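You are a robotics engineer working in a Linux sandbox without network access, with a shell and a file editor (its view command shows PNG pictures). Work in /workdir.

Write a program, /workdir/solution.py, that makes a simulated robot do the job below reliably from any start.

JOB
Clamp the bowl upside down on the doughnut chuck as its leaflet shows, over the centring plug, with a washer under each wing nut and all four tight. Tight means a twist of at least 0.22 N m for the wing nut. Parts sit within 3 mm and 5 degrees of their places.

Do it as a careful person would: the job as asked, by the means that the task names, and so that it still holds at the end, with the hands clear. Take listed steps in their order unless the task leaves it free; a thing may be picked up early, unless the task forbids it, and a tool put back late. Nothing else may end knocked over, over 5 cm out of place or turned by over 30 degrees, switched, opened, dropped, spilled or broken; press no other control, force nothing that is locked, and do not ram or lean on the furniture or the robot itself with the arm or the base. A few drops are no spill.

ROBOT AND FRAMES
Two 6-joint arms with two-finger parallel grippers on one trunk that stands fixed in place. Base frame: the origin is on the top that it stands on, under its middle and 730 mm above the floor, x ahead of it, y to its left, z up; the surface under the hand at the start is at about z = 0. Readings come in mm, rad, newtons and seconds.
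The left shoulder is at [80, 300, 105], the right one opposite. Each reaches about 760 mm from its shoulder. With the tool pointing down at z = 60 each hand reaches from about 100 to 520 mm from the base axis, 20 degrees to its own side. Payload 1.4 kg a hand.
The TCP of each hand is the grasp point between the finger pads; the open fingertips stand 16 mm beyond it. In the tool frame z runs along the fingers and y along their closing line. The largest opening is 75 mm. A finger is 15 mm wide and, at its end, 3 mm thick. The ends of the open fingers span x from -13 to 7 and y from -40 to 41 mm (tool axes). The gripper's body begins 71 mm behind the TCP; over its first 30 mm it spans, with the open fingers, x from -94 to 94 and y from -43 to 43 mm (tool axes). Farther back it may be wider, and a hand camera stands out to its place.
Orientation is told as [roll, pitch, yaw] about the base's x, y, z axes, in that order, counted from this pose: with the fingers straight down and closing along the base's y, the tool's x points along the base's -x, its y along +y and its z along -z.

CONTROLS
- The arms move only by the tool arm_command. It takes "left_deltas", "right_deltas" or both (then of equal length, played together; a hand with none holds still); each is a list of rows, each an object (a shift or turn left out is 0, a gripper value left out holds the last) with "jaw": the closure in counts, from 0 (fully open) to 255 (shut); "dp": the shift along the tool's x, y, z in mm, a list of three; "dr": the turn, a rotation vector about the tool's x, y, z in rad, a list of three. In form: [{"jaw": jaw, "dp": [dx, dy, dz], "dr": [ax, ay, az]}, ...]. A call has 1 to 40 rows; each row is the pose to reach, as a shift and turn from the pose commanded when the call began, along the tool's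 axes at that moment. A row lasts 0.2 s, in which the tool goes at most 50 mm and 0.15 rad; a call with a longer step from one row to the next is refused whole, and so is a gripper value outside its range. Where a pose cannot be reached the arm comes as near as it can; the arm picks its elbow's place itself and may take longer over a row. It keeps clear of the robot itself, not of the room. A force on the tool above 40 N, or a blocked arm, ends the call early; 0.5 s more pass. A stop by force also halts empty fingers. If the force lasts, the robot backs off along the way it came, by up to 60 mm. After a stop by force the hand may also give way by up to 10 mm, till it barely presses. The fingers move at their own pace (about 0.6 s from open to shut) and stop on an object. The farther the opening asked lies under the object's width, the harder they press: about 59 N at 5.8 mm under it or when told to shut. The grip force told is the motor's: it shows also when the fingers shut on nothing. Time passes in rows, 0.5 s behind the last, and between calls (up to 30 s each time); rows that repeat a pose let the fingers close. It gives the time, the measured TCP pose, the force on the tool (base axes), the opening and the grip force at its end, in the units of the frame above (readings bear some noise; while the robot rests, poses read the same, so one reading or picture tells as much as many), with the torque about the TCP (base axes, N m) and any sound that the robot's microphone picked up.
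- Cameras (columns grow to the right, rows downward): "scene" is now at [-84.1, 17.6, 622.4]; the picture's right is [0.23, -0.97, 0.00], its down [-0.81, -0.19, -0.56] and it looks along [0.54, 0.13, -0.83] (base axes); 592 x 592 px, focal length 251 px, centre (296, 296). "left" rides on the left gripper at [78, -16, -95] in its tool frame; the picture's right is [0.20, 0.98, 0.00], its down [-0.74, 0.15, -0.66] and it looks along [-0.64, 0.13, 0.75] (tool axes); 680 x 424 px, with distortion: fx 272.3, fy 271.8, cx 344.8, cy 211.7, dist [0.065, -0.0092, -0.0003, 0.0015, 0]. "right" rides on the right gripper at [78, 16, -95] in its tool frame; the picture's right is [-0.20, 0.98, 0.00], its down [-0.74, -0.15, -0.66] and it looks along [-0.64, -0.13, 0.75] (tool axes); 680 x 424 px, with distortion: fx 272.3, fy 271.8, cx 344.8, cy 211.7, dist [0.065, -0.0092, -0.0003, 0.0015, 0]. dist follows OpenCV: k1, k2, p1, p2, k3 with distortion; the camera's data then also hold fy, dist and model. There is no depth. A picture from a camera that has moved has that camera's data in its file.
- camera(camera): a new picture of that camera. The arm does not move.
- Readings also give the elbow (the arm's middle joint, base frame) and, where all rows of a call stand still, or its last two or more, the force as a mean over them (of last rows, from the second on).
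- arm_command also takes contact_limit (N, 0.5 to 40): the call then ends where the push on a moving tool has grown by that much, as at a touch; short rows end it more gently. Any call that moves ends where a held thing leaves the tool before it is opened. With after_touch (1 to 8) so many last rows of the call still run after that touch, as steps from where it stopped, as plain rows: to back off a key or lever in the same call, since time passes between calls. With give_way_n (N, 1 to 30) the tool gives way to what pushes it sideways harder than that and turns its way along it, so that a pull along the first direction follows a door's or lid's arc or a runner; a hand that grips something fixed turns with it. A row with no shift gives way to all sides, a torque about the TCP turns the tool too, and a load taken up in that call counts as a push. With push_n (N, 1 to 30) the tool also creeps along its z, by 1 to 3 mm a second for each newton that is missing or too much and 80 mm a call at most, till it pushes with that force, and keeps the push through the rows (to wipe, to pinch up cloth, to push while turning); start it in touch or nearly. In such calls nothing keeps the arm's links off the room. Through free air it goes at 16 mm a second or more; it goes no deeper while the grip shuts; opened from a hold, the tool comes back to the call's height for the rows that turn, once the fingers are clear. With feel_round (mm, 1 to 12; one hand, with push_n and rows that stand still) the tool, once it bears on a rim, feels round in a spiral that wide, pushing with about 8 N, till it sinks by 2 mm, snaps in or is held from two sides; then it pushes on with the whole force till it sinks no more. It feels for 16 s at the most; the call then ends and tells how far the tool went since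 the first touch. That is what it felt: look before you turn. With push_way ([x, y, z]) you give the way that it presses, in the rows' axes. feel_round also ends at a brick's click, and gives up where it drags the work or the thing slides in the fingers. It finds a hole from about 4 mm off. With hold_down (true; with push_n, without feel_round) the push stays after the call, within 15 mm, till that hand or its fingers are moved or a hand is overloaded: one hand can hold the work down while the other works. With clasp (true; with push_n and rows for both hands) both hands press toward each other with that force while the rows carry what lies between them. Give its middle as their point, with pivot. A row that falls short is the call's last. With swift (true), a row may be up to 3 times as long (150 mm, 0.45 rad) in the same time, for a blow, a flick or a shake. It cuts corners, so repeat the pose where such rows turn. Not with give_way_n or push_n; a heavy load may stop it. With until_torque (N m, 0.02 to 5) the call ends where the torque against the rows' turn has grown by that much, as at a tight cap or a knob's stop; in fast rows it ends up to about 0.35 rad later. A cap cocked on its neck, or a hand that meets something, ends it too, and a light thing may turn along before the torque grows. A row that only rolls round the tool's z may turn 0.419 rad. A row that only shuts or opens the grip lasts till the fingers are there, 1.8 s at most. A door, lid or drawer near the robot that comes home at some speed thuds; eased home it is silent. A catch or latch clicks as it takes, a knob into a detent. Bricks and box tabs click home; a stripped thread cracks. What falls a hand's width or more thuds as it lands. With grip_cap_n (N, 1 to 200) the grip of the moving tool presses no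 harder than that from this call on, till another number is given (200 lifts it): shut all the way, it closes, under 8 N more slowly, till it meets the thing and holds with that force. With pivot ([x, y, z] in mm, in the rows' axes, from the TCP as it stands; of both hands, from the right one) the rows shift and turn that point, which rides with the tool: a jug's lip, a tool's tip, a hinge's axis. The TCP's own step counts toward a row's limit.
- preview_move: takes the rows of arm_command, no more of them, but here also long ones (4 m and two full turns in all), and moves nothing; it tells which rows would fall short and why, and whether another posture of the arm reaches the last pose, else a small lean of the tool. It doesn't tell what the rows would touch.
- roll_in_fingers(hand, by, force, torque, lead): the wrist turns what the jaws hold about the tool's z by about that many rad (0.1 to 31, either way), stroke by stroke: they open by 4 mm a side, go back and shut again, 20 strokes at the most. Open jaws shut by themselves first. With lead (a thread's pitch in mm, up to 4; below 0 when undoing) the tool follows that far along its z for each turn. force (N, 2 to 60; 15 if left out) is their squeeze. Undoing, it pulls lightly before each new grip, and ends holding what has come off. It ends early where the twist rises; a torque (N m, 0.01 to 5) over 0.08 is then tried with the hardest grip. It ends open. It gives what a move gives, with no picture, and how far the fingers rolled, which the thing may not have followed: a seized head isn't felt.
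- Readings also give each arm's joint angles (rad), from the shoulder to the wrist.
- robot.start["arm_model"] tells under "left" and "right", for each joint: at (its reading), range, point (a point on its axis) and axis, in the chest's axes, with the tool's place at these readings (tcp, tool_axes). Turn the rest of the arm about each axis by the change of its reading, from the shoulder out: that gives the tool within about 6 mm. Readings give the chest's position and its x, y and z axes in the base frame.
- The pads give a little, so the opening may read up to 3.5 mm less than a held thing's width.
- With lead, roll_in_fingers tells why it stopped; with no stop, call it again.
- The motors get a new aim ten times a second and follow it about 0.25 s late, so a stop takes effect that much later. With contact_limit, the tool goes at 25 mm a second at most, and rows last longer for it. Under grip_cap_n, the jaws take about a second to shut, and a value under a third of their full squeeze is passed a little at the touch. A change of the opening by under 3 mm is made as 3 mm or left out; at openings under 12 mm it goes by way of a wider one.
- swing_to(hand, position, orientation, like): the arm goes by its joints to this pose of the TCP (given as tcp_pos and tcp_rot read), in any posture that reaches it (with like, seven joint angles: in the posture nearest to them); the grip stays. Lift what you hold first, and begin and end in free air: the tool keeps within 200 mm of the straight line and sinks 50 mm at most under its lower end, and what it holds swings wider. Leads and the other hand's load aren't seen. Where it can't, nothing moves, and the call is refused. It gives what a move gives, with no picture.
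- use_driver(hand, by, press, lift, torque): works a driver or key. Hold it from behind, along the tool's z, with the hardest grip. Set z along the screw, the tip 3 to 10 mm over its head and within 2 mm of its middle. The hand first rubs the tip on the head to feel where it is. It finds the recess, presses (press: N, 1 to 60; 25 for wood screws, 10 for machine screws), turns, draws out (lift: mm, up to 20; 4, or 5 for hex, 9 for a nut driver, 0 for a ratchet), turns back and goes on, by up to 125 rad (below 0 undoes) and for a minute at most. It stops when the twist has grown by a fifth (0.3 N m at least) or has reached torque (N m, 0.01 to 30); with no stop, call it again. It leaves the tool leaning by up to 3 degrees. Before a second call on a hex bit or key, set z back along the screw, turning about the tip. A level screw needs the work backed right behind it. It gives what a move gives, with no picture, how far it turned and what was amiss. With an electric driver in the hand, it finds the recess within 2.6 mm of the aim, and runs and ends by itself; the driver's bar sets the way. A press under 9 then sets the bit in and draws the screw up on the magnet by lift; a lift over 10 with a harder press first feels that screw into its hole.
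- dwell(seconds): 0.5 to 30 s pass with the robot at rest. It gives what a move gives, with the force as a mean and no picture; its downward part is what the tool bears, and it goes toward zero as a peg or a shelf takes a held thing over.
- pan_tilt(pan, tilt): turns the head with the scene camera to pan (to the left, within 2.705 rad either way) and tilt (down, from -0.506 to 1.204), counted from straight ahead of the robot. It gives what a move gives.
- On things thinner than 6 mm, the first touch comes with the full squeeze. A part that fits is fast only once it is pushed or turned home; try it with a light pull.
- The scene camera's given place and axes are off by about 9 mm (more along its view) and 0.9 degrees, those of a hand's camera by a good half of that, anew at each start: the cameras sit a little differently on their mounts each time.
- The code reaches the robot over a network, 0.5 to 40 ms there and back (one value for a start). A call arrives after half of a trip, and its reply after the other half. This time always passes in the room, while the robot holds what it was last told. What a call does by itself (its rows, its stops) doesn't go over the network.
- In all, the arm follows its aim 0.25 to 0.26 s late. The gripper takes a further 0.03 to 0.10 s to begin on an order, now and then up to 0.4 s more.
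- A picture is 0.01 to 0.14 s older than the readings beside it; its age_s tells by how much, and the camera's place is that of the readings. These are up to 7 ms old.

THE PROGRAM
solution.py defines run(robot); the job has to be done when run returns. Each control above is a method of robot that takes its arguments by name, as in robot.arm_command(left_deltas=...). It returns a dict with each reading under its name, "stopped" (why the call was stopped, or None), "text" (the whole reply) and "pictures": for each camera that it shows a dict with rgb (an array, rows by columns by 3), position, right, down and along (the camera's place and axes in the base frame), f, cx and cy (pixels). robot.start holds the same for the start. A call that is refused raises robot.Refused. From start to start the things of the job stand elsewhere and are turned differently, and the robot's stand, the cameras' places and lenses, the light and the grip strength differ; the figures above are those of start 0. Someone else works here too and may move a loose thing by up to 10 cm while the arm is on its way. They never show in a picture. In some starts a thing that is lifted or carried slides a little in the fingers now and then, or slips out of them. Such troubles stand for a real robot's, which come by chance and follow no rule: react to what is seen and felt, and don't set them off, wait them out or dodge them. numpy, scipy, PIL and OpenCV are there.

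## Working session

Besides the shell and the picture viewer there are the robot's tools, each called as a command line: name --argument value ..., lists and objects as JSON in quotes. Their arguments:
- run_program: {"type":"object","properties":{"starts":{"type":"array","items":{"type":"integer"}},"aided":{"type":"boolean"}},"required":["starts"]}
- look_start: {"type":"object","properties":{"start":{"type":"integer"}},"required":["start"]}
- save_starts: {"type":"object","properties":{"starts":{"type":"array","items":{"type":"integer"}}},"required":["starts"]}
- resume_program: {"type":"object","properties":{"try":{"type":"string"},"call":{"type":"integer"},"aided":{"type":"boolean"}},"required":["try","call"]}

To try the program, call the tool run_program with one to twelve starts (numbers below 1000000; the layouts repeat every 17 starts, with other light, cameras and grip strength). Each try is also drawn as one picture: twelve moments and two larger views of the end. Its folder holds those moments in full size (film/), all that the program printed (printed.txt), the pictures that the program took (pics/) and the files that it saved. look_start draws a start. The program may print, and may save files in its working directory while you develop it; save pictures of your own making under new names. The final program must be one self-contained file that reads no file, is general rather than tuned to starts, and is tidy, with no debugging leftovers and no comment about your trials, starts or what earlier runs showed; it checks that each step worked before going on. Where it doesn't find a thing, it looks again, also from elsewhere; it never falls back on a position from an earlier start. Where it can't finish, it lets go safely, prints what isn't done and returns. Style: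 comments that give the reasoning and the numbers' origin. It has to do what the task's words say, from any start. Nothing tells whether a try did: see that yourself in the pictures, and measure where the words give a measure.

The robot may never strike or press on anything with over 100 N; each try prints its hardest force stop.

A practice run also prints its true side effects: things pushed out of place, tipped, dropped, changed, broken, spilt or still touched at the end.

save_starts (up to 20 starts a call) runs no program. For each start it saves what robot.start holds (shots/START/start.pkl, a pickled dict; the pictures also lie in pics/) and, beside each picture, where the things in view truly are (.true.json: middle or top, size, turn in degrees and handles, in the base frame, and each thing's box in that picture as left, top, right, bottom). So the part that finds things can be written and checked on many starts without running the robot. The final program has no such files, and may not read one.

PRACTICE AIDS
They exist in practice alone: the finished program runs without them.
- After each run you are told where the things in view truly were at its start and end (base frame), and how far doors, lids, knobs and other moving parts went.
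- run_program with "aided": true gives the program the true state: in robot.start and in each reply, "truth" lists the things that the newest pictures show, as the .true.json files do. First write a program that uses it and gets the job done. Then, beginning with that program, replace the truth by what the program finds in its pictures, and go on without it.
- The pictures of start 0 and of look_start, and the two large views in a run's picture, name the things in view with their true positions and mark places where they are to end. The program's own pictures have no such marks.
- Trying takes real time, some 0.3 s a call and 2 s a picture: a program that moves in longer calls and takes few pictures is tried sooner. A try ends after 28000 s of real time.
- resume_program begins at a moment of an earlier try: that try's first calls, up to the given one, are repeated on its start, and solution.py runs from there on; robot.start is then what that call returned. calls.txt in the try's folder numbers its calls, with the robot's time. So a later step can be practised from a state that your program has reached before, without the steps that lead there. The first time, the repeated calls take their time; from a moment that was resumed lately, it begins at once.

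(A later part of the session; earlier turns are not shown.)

```bash
cd /workdir && ls && wc -l src/*.py && cat harness.py
```

```text
__pycache__
arr.py
build.py
cal.py
cal3.pkl
calall.py
data
dev.py
dev_full.py
dev_nuts.py
dm.py
e1.py
e2.py
e3.py
ed.py
exp.py
exp_drag.py
exp_nut.py
exp_rub.py
exp_spin.py
ext.py
fitk.py
geo.py
harness.py
kin.py
layouts.py
lib.py
lib_v0.py
lib_v1.py
mont.py
padsearch.py
pics
pk.py
runs
sfit.py
sfm.py
shapefit.py
shots
slips.py
sm.py
solution.py
src
src_v0
src_v1
src_v2
start0
sv.py
t1.py
t10.py
t11.py
t12.py
t13.py
t14.py
t15.py
t16.py
t17.py
t18.py
t19.py
t2.py
t20.py
t21.py
t22.out
t22.py
t23.py
t24.py
t25.py
t26.py
t27.py
t28.py
t29.py
t3.py
t30.py
t31.py
t32.py
t33.py
t34.py
t35.py
t36.py
t4.py
t40.py
t41.py
t42.py
t43.py
t44.py
t45.py
t46.py
t47.py
t5.py
t6.py
t7.py
t8.py
t9.py
truthlib.py
view
vis.py
why.py
why2.py
   191 src/a_base.py
   115 src/b_shapes.py
   128 src/c_space.py
   202 src/d_arm.py
   131 src/e_parts.py
   137 src/f_bench.py
   175 src/g_sight.py
   124 src/h_calib.py
   119 src/i_look.py
   253 src/j_survey.py
   178 src/k_plan.py
   161 src/l_hands.py
   120 src/m_job.py
   226 src/n_nuts.py
    57 src/o_run.py
  2317 total
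"""Development wrapper: counts calls, checkpoints state, draws fits, compares with the truth."""
import types,sys,os,time,pickle,io,traceback; sys.path.insert(0,'/workdir')
import lib; from vis import *
cv2.setNumThreads(1)
NAMED={k:v for k,v in vars(lib).items() if isinstance(v,Kind)}
class Rec:
    def __init__(s,robot,n=0): s._r=robot;s.start=robot.start;s.n=n;s.last=robot.start;s.Refused=robot.Refused;s.truth=[];s.pic=None;s.t=0
    def __getattr__(s,name):
        if name.startswith('_'): raise AttributeError
        def f(**k):
            if s.n>LIMIT: raise SystemError('too many calls')
            r=getattr(s._r,name)(**k);s.n+=1;s.t=r.get('time_s',s.t)
            if 'left_tcp_pos' in r: s.last=r
            if name=='camera': s.pic=r['pictures'][k['camera']];s.truth=r.get('truth',[])
            x=[l for l in r['text'].split('\n') if l and not l.startswith(('left_','right_','chest','head','time_s','stops so')) and 'joints allow' not in l]
            if name!='camera' and x: log('  >',x,r.get('left_joint angles'),r.get('right_joint angles'))
            return r
        return f
RB=None; QUIET=False; LIMIT=2200
def log(*a):
    with open('log.txt','a') as f: print(RB.n if RB else '',*a,file=f)
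def say(*a): log(*a); print(RB.n,*a)
class Pk(pickle.Pickler):
    def persistent_id(s,o):
        if isinstance(o,Rec): return 'robot'
        if isinstance(o,Kind): return next(k for k,v in NAMED.items() if v is o)
        if o is FLAT: return 'FLAT'
def save(job,path):
    with open(path,'wb') as f: Pk(f).dump(job)
def restore(path,robot=None):
    class U(pickle.Unpickler):
        def persistent_load(s,i): return robot if i=='robot' else getattr(lib,i)
    return U(open(path,'rb')).load()
def centre(t): return apply(t.pose,[[0,0,next((h for k,h in KINDS.values() if k is t.kind),0)]])[0]
def versus(t,truth):
    c=[u for u in truth if KINDS.get(u['name'],(0,))[0] is t.kind]
    if not c: return None
    u=min(c,key=lambda u:np.linalg.norm(centre(t)-u['centre'])); return centre(t)-u['centre'],u
def wrapm(cls,name,before=None,after=None):
    f=getattr(cls,name)
    def g(s,*a,**k):
        if before: before(s,*a,**k)
        r=f(s,*a,**k)
        if after: after(s,r,*a,**k)
        return r
    setattr(cls,name,g)
def hook(robot,n=0):
    global RB; RB=Rec(robot,n); os.makedirs('st',exist_ok=True)
    def shot_before(s,arm=None): s._state=None
    def looked(s,shot,arm=None):
        im=bgr(RB.pic,2)
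        for t in s.things:
            if t in shot.fits: draw(im,shot.view,t.kind,shot.fits[t].pose,s.blockers(shot,t),sc=2,n=300)
            elif t.misses: draw(im,shot.view,t.kind,inv(s.camera(shot))@t.pose,s.blockers(shot,t),(0,0,255),sc=2,n=100)
        cv2.imwrite(f'st/{RB.n:04d}.jpg',im[::-1,::-1] if arm else im,[1,80])
        log('look',shot.eye.name,*[f'{t.kind.name[:5]} {f.merit:.2f}' for t,f in shot.fits.items()],'| miss',*[t.kind.name[:5] for t in s.things if t.misses])
    wrapm(Survey,'look',after=looked)
    def preshoot(s,arm=None): pickle.dump(None,io.BytesIO()); save(s,'st/tmp.pkl')
    def shotdone(s,shot,arm=None): os.rename('st/tmp.pkl',f'st/{RB.n:04d}.pkl'); pickle.dump((pack(RB.pic),RB.truth),open(f'st/{RB.n:04d}.pic','wb'))
    wrapm(Lookout,'shoot',preshoot,shotdone)
    wrapm(Survey,'adopt',after=lambda s,t,shot,kind,fit:log('adopt',kind.name,f'{fit.merit:.2f}',centre(t)))
    wrapm(Survey,'lose',before=lambda s,t:say('lose',t.kind.name,centre(t)))
    wrapm(Survey,'find',before=lambda s,k:log('find',k.name))
    wrapm(Survey,'search_further',before=lambda s,k:log('search',k.name))
    wrapm(Survey,'look_closely',before=lambda s,k,p,*a:log('close look',k.name,place(p)))
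    def P(T): return f'{place(T)} lean {180-tilt_of(T)/DEG:.0f}'
    def planned(s,leg,things,g): say('plan push',leg.arm.side,leg.thing.kind.name,P(leg.thing.pose@leg.start),P(leg.thing.pose@leg.end),leg.move) if isinstance(leg,Push) else log('plan',leg.arm.side,leg.thing.kind.name,P(leg.thing.pose@leg.take@leg.grasp),'w',leg.width,'->',None if leg.put is None else (P(leg.put@leg.grasp),f'tilt {tilt_of(leg.put)/DEG:.0f}'))
    wrapm(Planner,'plan',after=planned)
    wrapm(Hands,'push',after=lambda s,r,leg:say('pushed',[centre(t)-centre(leg.thing) for t in s.all_of(leg.thing.kind)[-1:]]))
    wrapm(Arm,'shut',after=lambda a,r,f:log('shut',r,a.squeeze,P(a.pose)))
    wrapm(Arm,'settle',before=lambda a,*x,**k:setattr(a,'_n',RB.n),after=lambda a,r,*x,**k:log(f'settle {r:.2f} in {RB.n-a._n}'))
    def inhand(s,shot,arm):
        d=gap(arm._h,arm.hold); u=types.SimpleNamespace(kind=arm.held,pose=arm.pose@arm.hold); v=versus(u,RB.truth)
        log('in hand',d[:3],d[3:]/DEG,'vs truth',v and v[0]); path=f'st/{RB.n:04d}.jpg'; im=np.ascontiguousarray(cv2.imread(path)[::-1,::-1])
        draw(im,shot.view,arm.held,inv(shot.eye.on_tool(arm.errors))@arm.hold,shot.robot[:1],(255,255,0),2,300); cv2.imwrite(path,im[::-1,::-1],[1,80])
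    wrapm(Hands,'look_in_hand',before=lambda s,a:setattr(a,'_h',a.hold.copy()),after=inhand)
    wrapm(Job,'lower',after=lambda s,r,a,t,h:log(f'lower to {h} stays {s.height(a,t)-h:.1f}',a.exerted(place(a.hold))))
    wrapm(Job,'rub',after=lambda s,r,a,t,w:log('rub',w,place(inv(t)@a.pose@a.hold)-TOUCH[a.held]*UP))
    def seated(s,r,kind,at=0):
        t=s.things[-1]; v=versus(t,RB.truth); say('seated',kind.name,place(inv(s.chuck.pose)@t.pose),f'tilt {tilt_of(t.pose)/DEG:.1f}',v and (v[0],v[1]['tilt']))
    wrapm(Job,'seat',after=seated)
    def driven(s,r,at,angle):
        n=s.nut_on(at); v=n and versus(n,RB.truth); (log if QUIET else say)('drive',STUDS.index(at),f'{angle/DEG:.0f} -> {r[0]/DEG:.0f}',r[1],n and f'z {n.pose[2,3]:.1f} yaw {heading(n.pose[:3,0])/DEG:.0f} seen {len(n.sights)}',v and (v[1]['centre'][2],v[1]['yaw']))
    wrapm(Clamping,'drive',after=driven)
    def spun(s,r,n,at,halves):
        v=versus(n,RB.truth); a=next(a for a in s.arms.values() if not parked(a)); (log if QUIET else say)('spin',STUDS.index(at),halves,r,a.side,f'lean {180-tilt_of(a.pose)/DEG:.0f} z {n._z:.1f} -> {n.guess[2,3]:.1f} {n.pose[2,3]:.1f} yaw {heading(n.guess[:3,0])/DEG:.0f} {heading(n.pose[:3,0])/DEG:.0f} seen {len(n.sights)}',v and (v[1]['centre'][2],v[1]['yaw']),*s.lags)
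    wrapm(Clamping,'spin',before=lambda s,n,*a:setattr(n,'_z',n.pose[2,3]),after=spun)
    wrapm(Clamping,'stroke',after=lambda s,r,a,p,angle:log(f'stroke {a.side} {angle/DEG:.0f} -> {r[1]/DEG:.0f} z {r[0][2,3]:.1f} twist {a.twist:.2f} {-a.exerted(place(a.hold))[3]:.2f} w {a.width}'))
    wrapm(Clamping,'reach_nut',after=lambda s,r,*a:log('reach',r[0].side,'turn',r[2],'lean',LEANS[r[3]]))
    return RB
class Replay:
    """Stands in for the robot at a stored shot."""
    def __init__(s,run,n): s.pic,s.truth=pickle.load(open(f'/workdir/runs/{run}/st/{n:04d}.pic','rb')); s.pic=unpack(s.pic)
    def camera(s,camera): return {'pictures':{camera:s.pic}}
def at_shot(run,n):
    r=Replay(run,n); j=restore(f'/workdir/runs/{run}/st/{n:04d}.pkl',r); out=[a for a in j.arms.values() if not parked(a)]
    return j,(out[0] if out and r.pic['rgb'].shape[0]!=592 else None),r
def mark(j,tag=''): save(j,f'st/mark{RB.n}.pkl'); say('MARK',tag,f'robot {RB.t:.0f}s')
def go(j,first=0,last=99):
    """Runs the job's steps with a mark after each."""
    for k,(name,*step) in list(enumerate(j.steps()))[first:last]:
        t=time.process_time()
        try: j.persist(*step)
        except Exception: say('FAILED',k,name,traceback.format_exc()[-500:]); save(j,'st/fail.pkl'); return False
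        save(j,f'st/mark{RB.n}.pkl'); log('MARK next',k+1,'after',name,f'robot {RB.t:.0f}s cpu {time.process_time()-t:.0f}s')
    say(f'FINISHED robot {RB.t:.0f}s cpu {time.process_time():.0f}s'); return True
def resume(robot,run,n):
    rb=hook(robot,n); j=restore(f'/workdir/runs/{run}/st/mark{n}.pkl',rb); l,r=j.arms.values(); l.other,r.other=r,l; return j
_init=Setback.__init__
def _si(s,*a): _init(s,*a); RB and say('SETBACK',str(a[0])[:90])
Setback.__init__=_si
PLAYS=[]
def _pb(a,postures,*x,**k): a._b=(a.q.copy(),a.aim.copy())
def _pa(a,r,postures,*x,**k):
    if RB: pickle.dump((RB.n,a.side,*a._b,np.array(postures)[-2:],a.aim.copy(),a.q.copy(),a.strain(a.q),sys._getframe(2).f_code.co_name),open('plays.pkl','ab'))
wrapm(Arm,'play',_pb,_pa)
def plays(run):
    f=open(f'/workdir/runs/{run}/plays.pkl','rb'); out=[]
    while f.peek(1): out.append(pickle.load(f))
    return out
```

```bash
cd /workdir && cat src/n_nuts.py src/o_run.py
```

```text
# ---------------------------------------------------------------- the nuts

NUT_SEAT = RING_SEAT + RING_THICKNESS + WASHER_THICKNESS - 0.8  # the cork gives a little
OVER_NUTS = OVER_STUDS + 12
# The job asks for 0.22 N m. The wrist's own friction reads as 0.1, so this is about 0.4 on the nut.
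TIGHT = 0.5
# A nut can be held with the hand turned on by so many strides from the grip across the wing tips. From 5 to 7
# the pads lie on the boss, and at 7 a wing lies on a pad as well, so that nothing can slip. At 8 and 9 the
# closing fingers push the nut on until it lies as at 7, which is rough for a nut that is nearly tight.
# These are the costs, in strides.
HOLDS = np.tile([14, np.inf, np.inf, np.inf, np.inf, 7, 5, 0, 9, 12, np.inf, np.inf], 2)
PUSHED = np.maximum(np.arange(24) % 12 - 7, 0)
FLICKED = 30 * DEG  # where a flick leaves a wing, counted from the hand's heading


def flick(lean):
    """Tool poses, over a nut's foot, by which the shut fingertips push it on by half a turn.

    They push twice: across its near side, then along its left. The wing slips off after about 16 mm, but its
    0.05 N m bend the soft wrist by up to 25 mm, less so along the fingers, and each push goes on beyond that.
    """
    sine, cosine = np.sin(lean * DEG), np.cos(lean * DEG)
    way = [(8, 12, 26), (-10, -21, 26), (-10, -21, 13), (-10, -21, 9), *np.linspace((-10, -21, 9), (-10, 24, 9), 5),
           (-7, 35, 9), (-2, 44, 9), (-2, 44, 9), (-20, 30, 9), (-21, 16, 9), (-19, 16, 9),
           (-8, 16, 9), (8, 16, 9), (19 + 24 * cosine, 7, 13)]
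    # That is the way of the front of the fingers' end, which is 13 mm broad, within the wings' height.
    return shift(*np.transpose(way)) @ shift(-min(10.6 * cosine / sine, 13 * cosine)) @ pinch(lean, 0)


FLICKS = np.array([flick(lean) for lean in LEANS[LEANS > 10]])


def screwed(pose, angle):
    """A nut's pose after so many rad clockwise."""
    return pose @ rot(Z, -angle) @ shift(z=-PITCH * angle / (2 * np.pi))


class Clamping(Job):
    """Starts the nuts, spins them down with a fingertip, and tightens them stroke by stroke."""

    def nut_on(self, at):
        for nut in self.all_of(NUT):
            if np.linalg.norm((place(inv(self.chuck.pose) @ nut.pose) - at)[:2]) < 5 and nut.pose[Z, 3] > NUT_SEAT - 5:
                nut.done = True
                return nut
        return None

    def on_stud(self, at, pose):
        """The pose on that stud's axis with the same height and heading."""
        return shift(*apply(self.chuck.pose, [at])[0, :2], pose[Z, 3]) @ rot(Z, heading(pose[:3, X]))

    def turn(self, arm, pose, angle, **options):
        """Turn the tool about a nut's axis, and return the nut's pose after that."""
        way = screwed(pose, np.linspace(0, angle, int(abs(angle) / 0.13) + 2)[1:])
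        arm.follow(arm.posture(way @ inv(arm.hold)), point=place(arm.hold), **options)
        return way[-1]

    def start_nut(self, at):
        """Set a nut on a stud and turn it under a light push, until a pull shows that the thread has taken it."""
        arm, on_chuck = self.bring_over(NUT, at)
        stop = Stop(shift(z=STUD_TOP) @ self.chuck.pose @ on_chuck @ ROUND, 6, 0)
        angle = STRIDE * np.clip(free_strides(self.table(NUT, stop, inv(arm.hold)[None]))[self.number(arm), 0, 0], 1, 6)
        for attempt in range(5):
            target = self.aim(arm, on_chuck)
            try:
                self.lower(arm, target, STUD_TOP - 5)
                self.rub(arm, target, (0.5 + 0.2 * attempt, 0.15))
                pose = shift(z=self.height(arm, target) - 1) @ target
                pose = self.turn(arm, pose, angle, force=-PRESS * UP)
                # A loose nut follows this pull by 8 mm or more; on the thread, the wrist gives 3 at most.
                height = self.height(arm, target)
                arm.follow(arm.posture(shift(z=5) @ arm.pose), force=4 * UP, point=place(arm.hold))
                if self.height(arm, target) < height + 5:
                    arm.glide(pose @ inv(arm.hold), stride=3)
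                    break
            except Setback:
                # It may be on the thread by now, so it must not be carried off. A look will tell.
                pose = self.on_stud(at, arm.pose @ arm.hold)
                break
            arm.glide(shift(z=14) @ pose @ inv(arm.hold))
            self.turn(arm, shift(z=14) @ pose, -angle)
        else:
            raise Setback("the wing nut does not take the thread")
        self.let_go(arm, GRIPS[NUT].opening, OVER_NUTS - pose[Z, 3])
        nut = self.enter(NUT, pose, (1, 1, 2, 0.02, 0.02, 0.15))
        self.look(arm)
        if not self.check(nut):
            raise Setback("the wing nut has not stayed on its stud")

    def spin(self, nut, at, halves):
        """Flick a nut on by so many half turns."""
        foot, self.lags = shift(*place(self.on_stud(at, nut.pose))), []
        tools = shift(z=-PITCH * halves / 2) @ foot @ ROUND[:, None, None] @ FLICKS[:, [3, 10, -2, -1]]
        costs = [self.costs(arm, tools, 17, 0, nut).max(axis=-1) + parked(arm) for arm in self.arms.values()]
        if np.isinf(costs).all():
            raise Setback("no hand can spin the wing nut")
        number, turn, lean = np.unravel_index(np.argmin(costs), np.shape(costs))
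        arm, tips, foot = list(self.arms.values())[number], (0, 0, TIP), foot @ ROUND[turn]
        self.approach(arm, foot @ FLICKS[lean, 1], 3, 0)
        foot = shift(*self.misjudged(self.look(arm), place(foot))) @ foot
        # Now and then a flick misses, so only a look can tell how far the nut has got.
        self.revise(nut, self.on_stud(at, shift(z=-0.4 * PITCH * halves) @ foot @ rot(Z, FLICKED)),
                    (0.5, 0.5, 0.6 + 0.2 * halves, 0.01, 0.01, 0.7))
        for done in range(halves):
            way = arm.posture(shift(z=-0.4 * PITCH * done) @ foot @ FLICKS[lean])
            arm.follow(way[int(done == 0):-3])
            with contextlib.suppress(Stopped):
                arm.follow(way[-3:], contact_limit=25)
            self.lags.append(np.r_[(inv(foot)[:3, :3] @ (apply(arm.pose, [tips]) - apply(arm.links(way[-1])[6], [tips]))[0]), np.linalg.norm(arm.exerted(tips)[:3])].round().astype(int))
        self.rise(arm, 17)
        arm.follow(way[1])
        self.look(arm)

    def ways_to_turn(self, nut, pose):
        """Costs, free strides and merits of holding a nut, each by arm, turn of the hand and lean."""
        costs = self.table(NUT, Stop(pose @ ROUND, OVER_NUTS - pose[Z, 3], 0), FROM_ABOVE, nut)
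        strides = free_strides(costs)
        return costs, strides, np.where(strides > 0, np.minimum(strides + PUSHED[:, None], 12) - costs - HOLDS[:, None], -np.inf)

    def reach_nut(self, nut, at):
        """Bring open fingers round a nut from above. Returns the arm, the nut's pose as it meets it, and the way to hold it."""
        if self.calibration.doubt_of_turn(nut) > 0.2 and not self.check(nut, len(nut.sights) + 1):
            raise Setback("the wing nut is not on its stud")
        for _ in range(3):
            pose = self.on_stud(at, nut.pose)
            merits = self.ways_to_turn(nut, pose)[2]
            if np.isinf(merits.max()):
                raise Setback("no hand can turn the wing nut on")
            number, turn, lean = np.unravel_index(np.argmax(merits), merits.shape)
            arm = list(self.arms.values())[number]
            self.approach(arm, pose @ ROUND[turn] @ FROM_ABOVE[lean], OVER_NUTS - pose[Z, 3], GRIPS[NUT].opening)
            shot = self.look(arm)
            if abs(heading((inv(pose) @ nut.pose)[:3, X])) < 0.12:
                break
        pose = shift(*self.misjudged(shot, place(pose)) + (nut.pose - pose)[Z, 3] * UP) @ pose
        arm.hold = inv(ROUND[turn] @ FROM_ABOVE[lean])
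        arm.glide(pose @ inv(arm.hold), stride=6)
        arm.settle(pose @ inv(arm.hold), (0, 0, TIP), within=1.5, height=1.5, angle=0.03, tries=3)
        return arm, pose, turn, lean

    def swing_back(self, arm, nut, pose, turn, lean):
        """Turn the open fingers back for the next stroke, unless coming anew from above gains much. Returns the hand's new turn."""
        costs, _, merits = self.ways_to_turn(nut, pose)
        turns = (turn - np.arange(16)) % 24
        free = np.cumprod(np.isfinite(costs[self.number(arm), turns[1:], lean]))
        options = np.where(np.r_[1, free], merits[self.number(arm), turns, lean], -np.inf)
        back = np.argmax(options)
        if options[back] <= merits.max() - 4:
            return None
        self.turn(arm, pose, -back * STRIDE)
        return turns[back]

    def stroke(self, arm, pose, angle):
        """Turn a nut that is held. Returns its pose, how far it went and whether it is tight."""
        # Against a tight nut the twist grows by 0.06 N m a degree, and by a third of that as a nut comes to bear.
        done, step = 0.0, 4 * DEG
        while done < angle - 1e-6:
            step = min(step, angle - done)
            pose, done = self.turn(arm, pose, step), done + step
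            # Both measures are noisy, and the joints' lag reads a little higher than the motors' torque.
            twist = min(arm.twist, -arm.exerted(place(arm.hold))[3] - 0.07)
            if twist > TIGHT:
                return pose, done, True
            step = min(2 * step, 20 * DEG) if twist < 0.2 else 4 * DEG
        return pose, done, False

    def drive(self, at, angle):
        """Turn a nut on by an angle, or until it is tight. Returns how far it went and whether it is."""
        nut, done, tight = self.nut_on(at), 0.0, False
        while done < angle - 1e-6 and not tight:
            arm, pose, turn, lean = self.reach_nut(nut, at)
            start, doubt = pose, 1.0
            try:
                while turn is not None:
                    strides = self.ways_to_turn(nut, pose)[1][self.number(arm), turn, lean]
                    width = arm.shut(55)
                    if width < BOSS - 3 or (width > SPAN - 3) != (turn % 12 == 0):
                        raise Setback(f"the fingers closed to {width:.0f} mm on the wing nut")
                    pose, done, turn = screwed(pose, PUSHED[turn] * STRIDE), done + PUSHED[turn] * STRIDE, turn - PUSHED[turn]
                    arm.hold = inv(ROUND[turn] @ FROM_ABOVE[lean])
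                    pose, part, tight = self.stroke(arm, pose, np.clip(angle - done, 0.05, max(strides, 1) * STRIDE))
                    arm.open(GRIPS[NUT].opening)
                    if tight:
                        # Under that twist the wrist gives, and pads on the boss slip until a wing catches.
                        lost = 0.08 + STRIDE * (turn % 12 > 0) * (7 - turn % 12)
                        pose, part = screwed(pose, -lost), part - lost
                    done += part
                    turn = None if tight or done > angle - 1e-6 else self.swing_back(arm, nut, pose, turn, lean)
                doubt = 0.4 if BOSS + 4 < width < SPAN - 3 else 0.1
            finally:
                self.revise(nut, self.on_stud(at, nut.pose @ inv(start) @ pose), (0.5, 0.5, 0.4 + doubt / 2, 0.01, 0.01, doubt))
            self.rise(arm, OVER_NUTS - pose[Z, 3])
            self.look(arm)
        return done, tight

    def run_down(self, at):
        """Put a nut on a stud and spin it down to just over its washer. The ring rocks on the bowl, so none may go first."""
        for count in range(8):
            if self.nut_on(at) is None:
                self.start_nut(at)
            nut = self.nut_on(at)
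            if nut is None or not self.check(nut):
                raise Setback("the wing nut is not on its stud")
            # It may meet its washer early where the opposite nut has tipped the ring.
            left = nut.pose[Z, 3] - NUT_SEAT
            if left < 0.8 + 0.2 * count:
                return
            self.spin(nut, at, int(np.clip(2 * (left - 0.2) / PITCH, 1, 12)))
        raise Setback("the wing nut does not go down")

    def pull_up(self, at):
        if self.nut_on(at) is None:
            self.run_down(at)
        return self.drive(at, np.pi)

    def tighten(self):
        """Crosswise, half a turn at most at a time, until a whole round finds every nut tight already."""
        firm = 0
        for at in [STUDS[k] for k in (0, 2, 1, 3)] * 12:
            angle, tight = self.persist(self.pull_up, at)
            firm = firm + 1 if tight and angle < 20 * DEG else int(tight)
            if firm == 4:
                return
        raise Setback("the wing nuts do not get tight")


# ---------------------------------------------------------------- seeing it through

class Worker(Clamping):
    def free_hands(self):
        """After a setback: put down what is still held, and lift the open fingers clear."""
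        for arm in self.arms.values():
            if self.holding(arm):
                self.set_aside(arm)
            elif not parked(arm):
                if arm.held is not None:
                    self.note_loss(arm.held, place(arm.pose @ arm.hold))
                self.let_go(arm, min(arm.width + 12, OPEN), 25)

    def persist(self, step, *arguments):
        """Do a step, and begin it anew after each setback."""
        for arm in self.arms.values():
            arm.unlucky = []
        for count in range(8):
            try:
                if count:
                    self.free_hands()
                return step(*arguments)
            except (Setback, self.robot.Refused, np.linalg.LinAlgError) as setback:
                reason = setback
                for arm in self.arms.values():
                    arm.unlucky.append(arm.q)
        raise Setback(reason)

    def withdraw(self):
        for arm in self.arms.values():
            self.park(arm)

    def steps(self):
        """What is to be done, in the leaflet's order."""
        return ([("finding the chuck", self.overview)]
                + [(f"calibrating the {side} arm", self.calibrate, arm) for side, arm in self.arms.items()]
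                + [(f"fitting the {kind.name}", self.seat, kind) for kind in (PLUG, BOWL, RING)]
                + [(f"fitting washer {k}", self.seat, WASHER, at) for k, at in enumerate(STUDS, 1)]
                + [(f"fitting wing nut {k}", self.run_down, at) for k, at in enumerate(STUDS, 1)]
                + [("tightening the wing nuts", self.tighten), ("taking the hands away", self.withdraw)])


def run(robot):
    worker = Worker(robot)
    steps = worker.steps()
    try:
        while steps:
            worker.persist(*steps[0][1:])
            steps.pop(0)
        print("The bowl is clamped and all four wing nuts are tight.")
    except Setback as setback:
        print(f"Stopped: {setback}. Not done: {', '.join(step[0] for step in steps)}.")
        for step in (worker.free_hands, worker.withdraw):
            with contextlib.suppress(Setback):
                worker.persist(step)
```

```bash
cd /workdir && cat dev_full.py dev_nuts.py build.py && python3 build.py && cp dev_nuts.py solution.py && cat src/d_arm.py src/e_parts.py
```

```text
import sys; sys.path.insert(0,'/workdir')
from harness import *
import harness; harness.QUIET=True
def run(robot): go(Worker(hook(robot)))
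import sys; sys.path.insert(0,'/workdir')
from harness import *
def run(robot): go(Worker(hook(robot)))
import glob,sys
src=''.join(open(f).read() for f in sorted(glob.glob('/workdir/src/*.py')))
open('/workdir/lib.py','w').write(src)
if 'final' in sys.argv: open('/workdir/solution.py','w').write(src)


# ---------------------------------------------------------------- the arms

# The servos act like springs (N m per rad: torque read over distance from the command), and a
# joint comes to rest about DRAG short of its command, and by DRAG_PER_LOAD more for each N m that it bears.
STIFFNESS = np.array([80.0, 80, 80, 10, 10, 10])
DRAG = np.array([3.2, 2.3, 2.5, 5, 6, 6]) * 1e-3
DRAG_PER_LOAD = np.array([0, 1, 1, 2.5, 0, 0]) * 1e-3
OPEN = 75.0
DOWNWARD = np.diag([-1.0, 1, -1])  # the tool's axes from which its orientation is counted

# What is fitted anew for each arm: joint offsets, sag per N m of weight, the first joint's backlash,
# the seat of the arm and that of its camera. Guesses and spreads are those of calibrations by camera.
OFFSETS, SAG, SLACK, SEAT, MOUNT = slice(0, 6), slice(6, 10), 10, slice(11, 17), slice(17, 23)
ARM_GUESS = np.r_[0, 0.007, 0, 0, 0, 0, 5e-4, 6e-4, 0.009, 0.016, -0.002, 0, 0, 0, 0, -0.0145, 0, np.zeros(6)]
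ARM_SPREAD = np.r_[0.008, 0.008, 0.01, 0.04, 0.03, 0.045, 4e-4, 4e-4, 0.004, 0.004, 0.001,
                   3, 3, 3, 0.005, 0.006, 1e-5, 4, 3.5, 6, 0.007, 0.007, 0.007]
# The hand is read within millimetres even where the wrist is degrees off, so the seat makes up for
# what the wrist's offsets do to the TCP in a common posture.
WRIST_LEVERS = jacobian("left", np.array([0, 0.44, 1.33, 1.37, 0, 0]))[:3] * [0, 0, 0, 1, 1, 1]


def joint_errors(side, errors, q, slack):
    """True joint angles less the read ones."""
    out = errors[..., OFFSETS] + np.zeros(np.shape(q))
    out[..., 1:5] += errors[..., SAG] * weight_torque(side, q)[..., 1:5]
    out[..., 0] += errors[..., SLACK] * slack
    return out


def seat(side, errors):
    step = errors[..., SEAT].copy()
    step[..., :3] -= errors[..., OFFSETS] @ WRIST_LEVERS.T
    return SHOULDER[side] @ nudge(step) @ inv(SHOULDER[side])


def true_tool(side, errors, q, slack):
    return seat(side, errors) @ forward(side, q + joint_errors(side, errors, q, slack))


class Arm:
    """One arm: its readings, its fitted errors, and moves in true coordinates."""

    def __init__(self, robot, side):
        self.robot, self.side, self.other = robot, side, None
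        self.errors = ARM_GUESS.copy()
        self.slack = 0.0          # which side of its backlash the first joint lies on, -1 to 1
        self.opening = OPEN       # as last asked for
        self.held = None          # the kind of thing in the fingers ...
        self.hold = None          # ... its pose in the tool's frame ...
        self.held_width = 0.0     # ... and what the fingers read on it
        self.unlucky = []         # postures in which the present step has met a setback
        self.read(robot.start)
        self.aim = self.q.copy()  # the posture last commanded
        self.mount = inv(forward(side, self.q)) @ camera_pose(robot.start["pictures"][side])

    def read(self, reply):
        """Take in a reply. Angles read in steps of 0.1 degree, the TCP finer, so they are merged."""
        side = self.side
        a = np.array(reply[side + "_joint angles"], float)
        mirror = -1 if side == "left" else 1
        q = np.array([mirror * a[0], a[1], a[3], a[4], mirror * (a[5] - np.pi / 2), mirror * a[6]])
        told = shift(*reply[side + "_tcp_pos"])
        told[:3, :3] = Rotation.from_euler("xyz", reply[side + "_tcp_rot"]).as_matrix() @ DOWNWARD
        weight = 1 / np.repeat([0.1, 6e-4], 3)
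        J = jacobian(side, q) * weight[:, None]
        self.q = q + np.linalg.solve(J.T @ J + np.eye(6) / 8e-4 ** 2, J.T @ (gap(forward(side, q), told) * weight))
        self.width = reply[side + "_gripper_width"]
        self.squeeze = reply[side + "_finger_force"]
        self.twist = reply[side + "_moment"][Z]

    @property
    def pose(self):
        return true_tool(self.side, self.errors, self.q, self.slack)

    def posture(self, T):
        """The readings at which the tool is truly at T."""
        q = inverse(self.side, inv(seat(self.side, self.errors)) @ T)
        return q - joint_errors(self.side, self.errors, q, 0)

    def links(self, q):
        return seat(self.side, self.errors) @ frames(self.side, q + joint_errors(self.side, self.errors, q, 0))

    def drag(self, q):
        return DRAG + DRAG_PER_LOAD * np.abs(weight_torque(self.side, q))

    def strain(self, q, force=(0, 0, 0), point=(0, 0, 0), torque=(0, 0, 0)):
        """How far the command must lead to carry the load and to exert a force and torque."""
        need = jacobian(self.side, q, point).T @ np.r_[np.multiply(force, 1e-3), torque]
        if self.held is not None:
            need += jacobian(self.side, q, place(self.hold))[Z] * 9.81e-3 * GRIPS[self.held].mass
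        return need / STIFFNESS

    def exerted(self, point=(0, 0, 0)):
        """Force at a point of the tool, and torque about the upright, that explain the joints' lag."""
        lag, drag = self.aim - self.q - self.strain(self.q), self.drag(self.q)
        J = jacobian(self.side, self.q, point)[[0, 1, 2, 5]].T * [1e-3, 1e-3, 1e-3, 1]
        return np.linalg.lstsq(J / (STIFFNESS * drag)[:, None], lag / drag, rcond=None)[0]

    def play(self, postures, opening=None, pace=1.0, **options):
        """Command postures one after the other, in as many rows and calls as the limits ask for."""
        rows, at = [], self.aim
        for q in np.clip(postures, LOWEST + 0.005, HIGHEST - 0.005):
            for count in itertools.count(1):
                way = np.linspace(at, q, count + 1)
                T = forward(self.side, way)
                steps = np.linalg.norm(step_of(inv(T[:-1]) @ T[1:]).reshape(-1, 2, 3), axis=2)
                if (steps < np.multiply(pace, (46, 0.14))).all():
                    break
            rows.extend(way[1:])
            at = q
        for first in range(0, len(rows), 40):
            part = np.array(rows[first:first + 40])
            steps = step_of(inv(forward(self.side, self.aim)) @ forward(self.side, part))
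            deltas = [{"dp": s[:3].tolist(), "dr": s[3:].tolist()} for s in steps]
            if opening is not None:
                deltas[0]["jaw"] = int(round(255 * (1 - opening / OPEN)))
                self.opening = opening
            before = self.q
            reply = self.robot.arm_command(**{self.side + "_deltas": deltas}, **options)
            self.read(reply)
            self.aim = part[-1]
            trail = self.q[0] - np.r_[before[0], part[:, 0]]
            far = trail[np.abs(trail) > 0.015]
            self.slack = np.sign(far[-1]) if far.size else np.clip(self.slack + trail[0] / 0.002, -1, 1)
            short = "out of reach" in reply["text"]
            if reply["stopped"]:
                # A stop sets the command of both arms to where they are.
                self.other.read(reply)
                self.aim, self.other.aim = self.q.copy(), self.other.q.copy()
            elif short:
                short = np.linalg.norm(place(forward(self.side, self.aim) - forward(self.side, self.q))) > 20
                self.rest()
            # A knock on a held thing can pass for its loss; the fingers tell whether it is still there.
            alarm = re.search(r"row (\d+).*left the tool", reply["stopped"] or "")
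            if alarm and (self.held is None or abs(self.width - self.held_width) < 1):
                return self.play(np.reshape(rows[first + int(alarm[1]):], (-1, 6)), pace=pace, **options)
            if reply["stopped"] or short:
                raise Stopped(f"the {self.side} arm stopped short ({reply['stopped'] or 'out of reach'})")

    def rest(self):
        """Command the posture that the arm has. Rows count from the last command, so that must be known."""
        T, q, mirror = forward(self.side, self.q), self.q, -1 if self.side == "left" else 1
        self.aim = q.copy()
        with contextlib.suppress(self.robot.Refused):
            self.read(self.robot.swing_to(
                hand=self.side, position=place(T).tolist(),
                orientation=Rotation.from_matrix(T[:3, :3] @ DOWNWARD).as_euler("xyz").tolist(),
                like=[mirror * q[0], q[1], 0, q[2], q[3], mirror * q[4] + np.pi / 2, mirror * q[5]]))

    def follow(self, postures, force=(0, 0, 0), point=(0, 0, 0), **options):
        """Go through postures, leading each joint by its drag, its load and a force (or one for each posture)."""
        postures = np.atleast_2d(postures)
        if np.isnan(postures).any():
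            raise Setback(f"out of the {self.side} arm's reach")
        aims, at = [], self.q
        for q, push in zip(postures, np.broadcast_to(force, (len(postures), 3))):
            aims.append(q + self.drag(q) * np.clip((q - at) / 0.004, -1, 1) + self.strain(q, push, point))
            at = q
        self.play(aims, **options)

    def glide(self, T, stride=10.0, **options):
        """Go straight to T, so many mm a row."""
        step = step_of(inv(self.pose) @ T)
        count = int(max(np.linalg.norm(step[:3]) / stride, np.linalg.norm(step[3:]) / 0.12)) + 1
        self.follow(self.posture(between(self.pose, T, count)), **options)

    def settle(self, T, point=(0, 0, 0), within=0.6, height=1.2, angle=0.015, tries=12):
        """Bring a point of the tool to its place in T, in free air. Returns the miss in mm.

        The joints stick and then slip by about 5 mrad, so small corrections cannot be shared out
        among all six. Each try moves only the set of joints that promises the smallest miss.
        """
        weight = 1 / np.array([within, within, height, angle, angle, angle])
        extra = np.zeros(6)
        for attempt in range(tries + 1):
            q = self.q
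            miss = gap(self.pose @ shift(*point), T @ shift(*point)) * weight
            if attempt == tries or (np.linalg.norm(miss[:3]) < 1 and np.linalg.norm(miss[3:]) < 1.5):
                return np.linalg.norm(miss[:2]) * within
            J, options = jacobian(self.side, q, point) * weight[:, None], []
            for chosen in list(itertools.product((False, True), repeat=6))[1:]:
                move = np.linalg.lstsq(J * chosen, miss, rcond=None)[0]
                move = np.sign(move) * np.maximum(np.abs(move), 0.0035) * chosen
                options.append((np.sum((miss - J @ move) ** 2) + np.sum((0.0015 * J * chosen) ** 2), move))
            move = min(options, key=lambda o: o[0])[1]
            extra = np.where(move * extra > 0, extra, 0)
            self.play([q + move + 0.8 * self.drag(q) * np.sign(move) + extra + self.strain(q)])
            extra = np.where(np.abs(self.q - q) > 0.002, 0, extra + 0.002 * np.sign(move))

    def shut(self, force):
        """Close on what is between the fingers; a capped grip takes about a second."""
        self.play([self.aim] * 6, opening=0, grip_cap_n=force)
        return self.width

    def open(self, opening):
        """Open the fingers; a wrist that is wound up is eased first, or it would spring."""
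        self.held = None
        if np.abs(self.aim - self.q).max() > 0.03:
            self.play([self.q])
        self.play([self.aim] * 2, opening=opening)


# ---------------------------------------------------------------- the things of the job

FLAT = (0.3, 0.004)  # spread of height and tilt for what lies flat on the top


class Kind:
    """What a thing looks like and how much room it takes, in its own frame (z up from its foot)."""

    def __init__(self, name, shape, solids=(), turns=0, rests=(np.eye(4),), give=FLAT, tint=None):
        self.name, self.shape, self.solids = name, shape, solids
        self.turns = turns  # how often it looks the same in a full turn; 0 for a round thing
        self.rests = rests  # the poses in which it is found ...
        self.give = give    # ... and their spread in height and tilt
        self.tint = tint    # weights of L, a and b, and the least that it differs from the bench by them
        self.small = shape.radius < 30

    def spread(self, across, turn):
        """Of a pose at rest whose place and heading are known that well."""
        return np.array([across, across, self.give[0], self.give[1], self.give[1], turn if self.turns else 1e-3])

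    def headings(self, step):
        """Turns about the upright that give each look once, so many rad apart."""
        return rot(Z, np.arange(0, 2 * np.pi / self.turns - 1e-6, step) if self.turns else np.zeros(1))


WOOD, METAL = ((0, 0, 1), 12), ((0, -1, 0), -8)  # yellower than the bench; hardly redder
# All measures were taken from pictures of the hand cameras.
CHUCK_TOP, STUD_TOP, RING_SEAT, RING_THICKNESS, WASHER_THICKNESS = 48.0, 104.5, 80.0, 12.0, 2.0
STUDS = [(80 * np.cos(a), 80 * np.sin(a), 0) for a in np.arange(45, 360, 90) * DEG]  # in order round the chuck
PEGS = [(x, -24, 0) for x in (-84, -28, 28, 84)]
PEG_SHOULDER = 18.0
WING = [(7.6, 1.5), (12, 3.1), (16.8, 8.1), (18.4, 11.5), (19.4, 15.1), (17.9, 18.6), (14.1, 19.6), (10, 16.6), (6.4, 10)]
WING_TIP = 15.0  # height of the nut's widest place
PITCH = 1.25     # M8


CHUCK = Kind("chuck",
             Shape(rod(94.8, 30.3, CHUCK_TOP, 48), rod(4.6, CHUCK_TOP, 58.3, 12),
                   *[lathe([(0, CHUCK_TOP), (3.8, CHUCK_TOP), (3.8, STUD_TOP - 0.7), (3.1, STUD_TOP), (0, STUD_TOP)], 12, at)
                     for at in STUDS]),
             [drum(95, 0, CHUCK_TOP)] + [drum(4, 0, STUD_TOP, T=shift(*at)) for at in STUDS], turns=4, tint=WOOD)
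PLUG = Kind("plug", Shape(lathe([(0, 0), (54.3, 0), (54.3, 3.5), (51.4, 8.5), (15.8, 6.5), (15.8, 23), (0, 23)], 36), crease=0.9),
            [drum(53.5, 0, 8), drum(15.5, 0, 25)], tint=((1, 0, 1), 15))
BOWL = Kind("bowl", Shape(lathe([(0, 0), (61.5, 0), (60.5, 10), (57.5, 20), (52.2, 29), (44.5, 37), (32.5, 43), (22.6, 44),
                                 (24.5, 56), (0, 56)], 36)),
            [drum(61.5, 0, 18), drum(56, 0, 29), drum(48, 0, 37), drum(38, 0, 43), drum(24.5, 0, 56)],
            tint=((0, 1, 0), 12))
# The ring's holes and its cork lining count only as lines on its top.
RING = Kind("ring", Shape(lathe([(47, 0), (95, 0), (95, 12), (47, 12)], 48), lathe([(44.4, 4), (47, 4), (47, 12), (44, 12)], 32),
                          *[rod(4.5, 11, 12.02, 12, at) for at in STUDS]),
            [drum(95, 0, RING_THICKNESS, bore=44.5)], turns=4, rests=[shift(z=8)], give=(7, 0.09), tint=WOOD)
WASHER = Kind("washer", Shape(lathe([(4.5, 0), (12, 0), (12, 2), (4.5, 2)], 24)), [drum(12, 0, 2)], tint=METAL)
NUT = Kind("wing nut", Shape(lathe([(4.5, 0), (8, 0), (6.4, 10.2), (4.5, 10.2)], 16),
                             *[capped([[(way * x, way * y, z) for x, z in WING] for y in (1.3, -1.3)]) for way in (1, -1)], glossy=True),
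           [drum(8, 0, 10), crate((-19.3, -1.3, 4), (19.3, 1.3, 19.5))], turns=2,
           rests=[shift(z=z) @ rot(X, tilt * DEG) @ shift(z=-10)  # lying, leaning on an edge, standing
                  for z, tilt in ((6.3, 96), (6.3, -96), (13, 122), (13, -122), (10, 0))],
           give=(3, 0.2), tint=METAL)
BOARD = Kind("peg board", Shape(brick((-110, -46, 0), (110, 46, 7)),
                                *[lathe([(0, 7), (5.3, 7), (5.3, 18), (3, 18), (3, 22), (0, 22)], 12, at) for at in PEGS]),
             [crate((-110, -46, 0), (110, 46, 7))] + [drum(5.3, 0, 22, T=shift(*at)) for at in PEGS], turns=1, tint=WOOD)
REST = Kind("ring rest", Shape(brick((-85, -41, 0), (85, -29, 15)), brick((-85, 29, 0), (85, 41, 15)), brick((-6, -29, 0), (6, 29, 4))),
            [crate((-85, -41, 0), (85, 41, 16))], turns=2, tint=((-1, 0, 0), 3))
# The leaflet leans back from its lower edge, its print toward -y; every other panel gives the lines between them.
SHEET = shift(0, -96, 0) @ rot(X, 61 * DEG)
PRINT = [brick((-210, 0, -1), (210, 303, 0))] + [brick((x, y, 0), (x + 100, y + 132, 0.1))
                                                 for x, y in ((-200, 10), (-100, 142), (0, 10), (100, 142))]
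LEAFLET = Kind("leaflet", Shape(*[(apply(SHEET, corners), faces) for corners, faces in PRINT]),
               [crate((-210, 0, -110), (210, 303, 0), SHEET)], turns=1)
# Sections of a finger: z, near and far edge along x, and the thickness at each.
FINGER = [(-62, 5.3, -65, 27, 8), (-51, 5.3, -54.3, 24.4, 7), (-10.8, 5.3, -28.6, 7.4, 4), (16.8, 5.3, -7.4, 2.4, 2.4)]


def finger_pair(width, grow=0.0, sections=FINGER):
    inner = width / 2 + 0.7 - grow
    one = np.array([[(far - grow, inner, z + grow), (near + grow, inner, z + grow), (near + grow, inner + a + 2 * grow, z + grow),
                     (far - grow, inner + b + 2 * grow, z + grow)] for z, near, far, a, b in sections])
    return capped(one), capped(one[:, ::-1] * [1, -1, 1])


def fingers(width):
    return Kind("fingers", Shape(*finger_pair(width), crease=-1), turns=1)


PALM = brick((-94, -66, -100), (6, 66, -48))


def hand_shape(width):
    """All of the hand that stands in its camera's way, with half a millimetre for blur."""
    return Shape(*finger_pair(width, 0.5), PALM)


def pinch(leans, depth):
    """Tool poses that close along y on the origin, with the fingers' lowest corner so deep below it."""
    leans = np.asarray(leans) * DEG
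    along = np.clip(leans / 0.5, -1, 1) * FINGER_EDGE  # the point of the fingers' end that lies under the origin
    lowest = (FINGER_EDGE - np.abs(along)) * np.abs(np.sin(leans))
    return shift(z=lowest - depth) @ pointing(0, leans) @ shift(-along, 0, -TIP)


class Grip:
    """How a kind is held. A family of grasps is (tool poses in the thing's frame, the width that the fingers read, cost)."""

    def __init__(self, families, spare, squeeze, mass):
        self.grasps = np.vstack([poses for poses, _, _ in families])
        self.widths, self.costs = np.vstack([np.tile(rest, (len(poses), 1)) for poses, *rest in families]).T
        self.openings, self.opening = self.widths + spare, self.widths[0] + spare
        self.squeeze, self.mass = squeeze, mass


# At a little over 50 degrees the camera meets the bench, so the steps are finer there.
LEANS = np.r_[np.arange(-27.5, 41, 7.5), 46, 50.5, 56, np.arange(62.5, 86, 7.5)]
QUARTER = rot(Z, np.pi / 2)
SPAN, BOSS = 37.8, 13.0  # what the fingers read across a nut's wings and across its boss
FROM_ABOVE = shift(z=WING_TIP) @ QUARTER @ pinch(LEANS, 11)
GRIPS = {
    PLUG: Grip([(shift(z=18) @ pinch(LEANS, 7.5), 31, 0)], spare=21, squeeze=40, mass=0.06),   # by its knob
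    BOWL: Grip([(shift(z=52) @ pinch(LEANS, 6.5), 47.5, 0)], spare=20, squeeze=45, mass=0.1),  # by its foot
    # By its wall, between two holes and either way round. Fingers that reached deeper would meet the bowl.
    RING: Grip([(rot(Z, a * DEG) @ shift(0, 69.7, 9) @ rot(Z, way) @ pinch(LEANS, 4.5), 49.8, 0)
                for a in (-22, -11, 0, 11, 22) for way in (0, np.pi)], spare=18, squeeze=55, mass=0.17),
    # By its rim: deep in the fingers where there is room below it, with the very tips on a bare top.
    WASHER: Grip([(shift(z=1) @ pinch(LEANS, depth), 22.9, cost) for depth, cost in ((5.5, 0), (1.5, 3))],
                 spare=13, squeeze=50, mass=0.006),
    # Standing or lying by the tips of its wings; lying also along its boss, to get it out of a corner.
    NUT: Grip([(FROM_ABOVE, SPAN, 0)]
              + [(shift(z=WING_TIP) @ rot(X, tilt * DEG) @ QUARTER @ pinch(np.arange(-35, 46, 8), 5.5), SPAN, 0) for tilt in (96, -96)]
              + [(shift(z=6) @ rot(X, tilt * DEG) @ pinch((-35, -25, -10, 10, 30, 45), 5), BOSS, 2) for tilt in (90, -90)],
              spare=15, squeeze=25, mass=0.012)}
```

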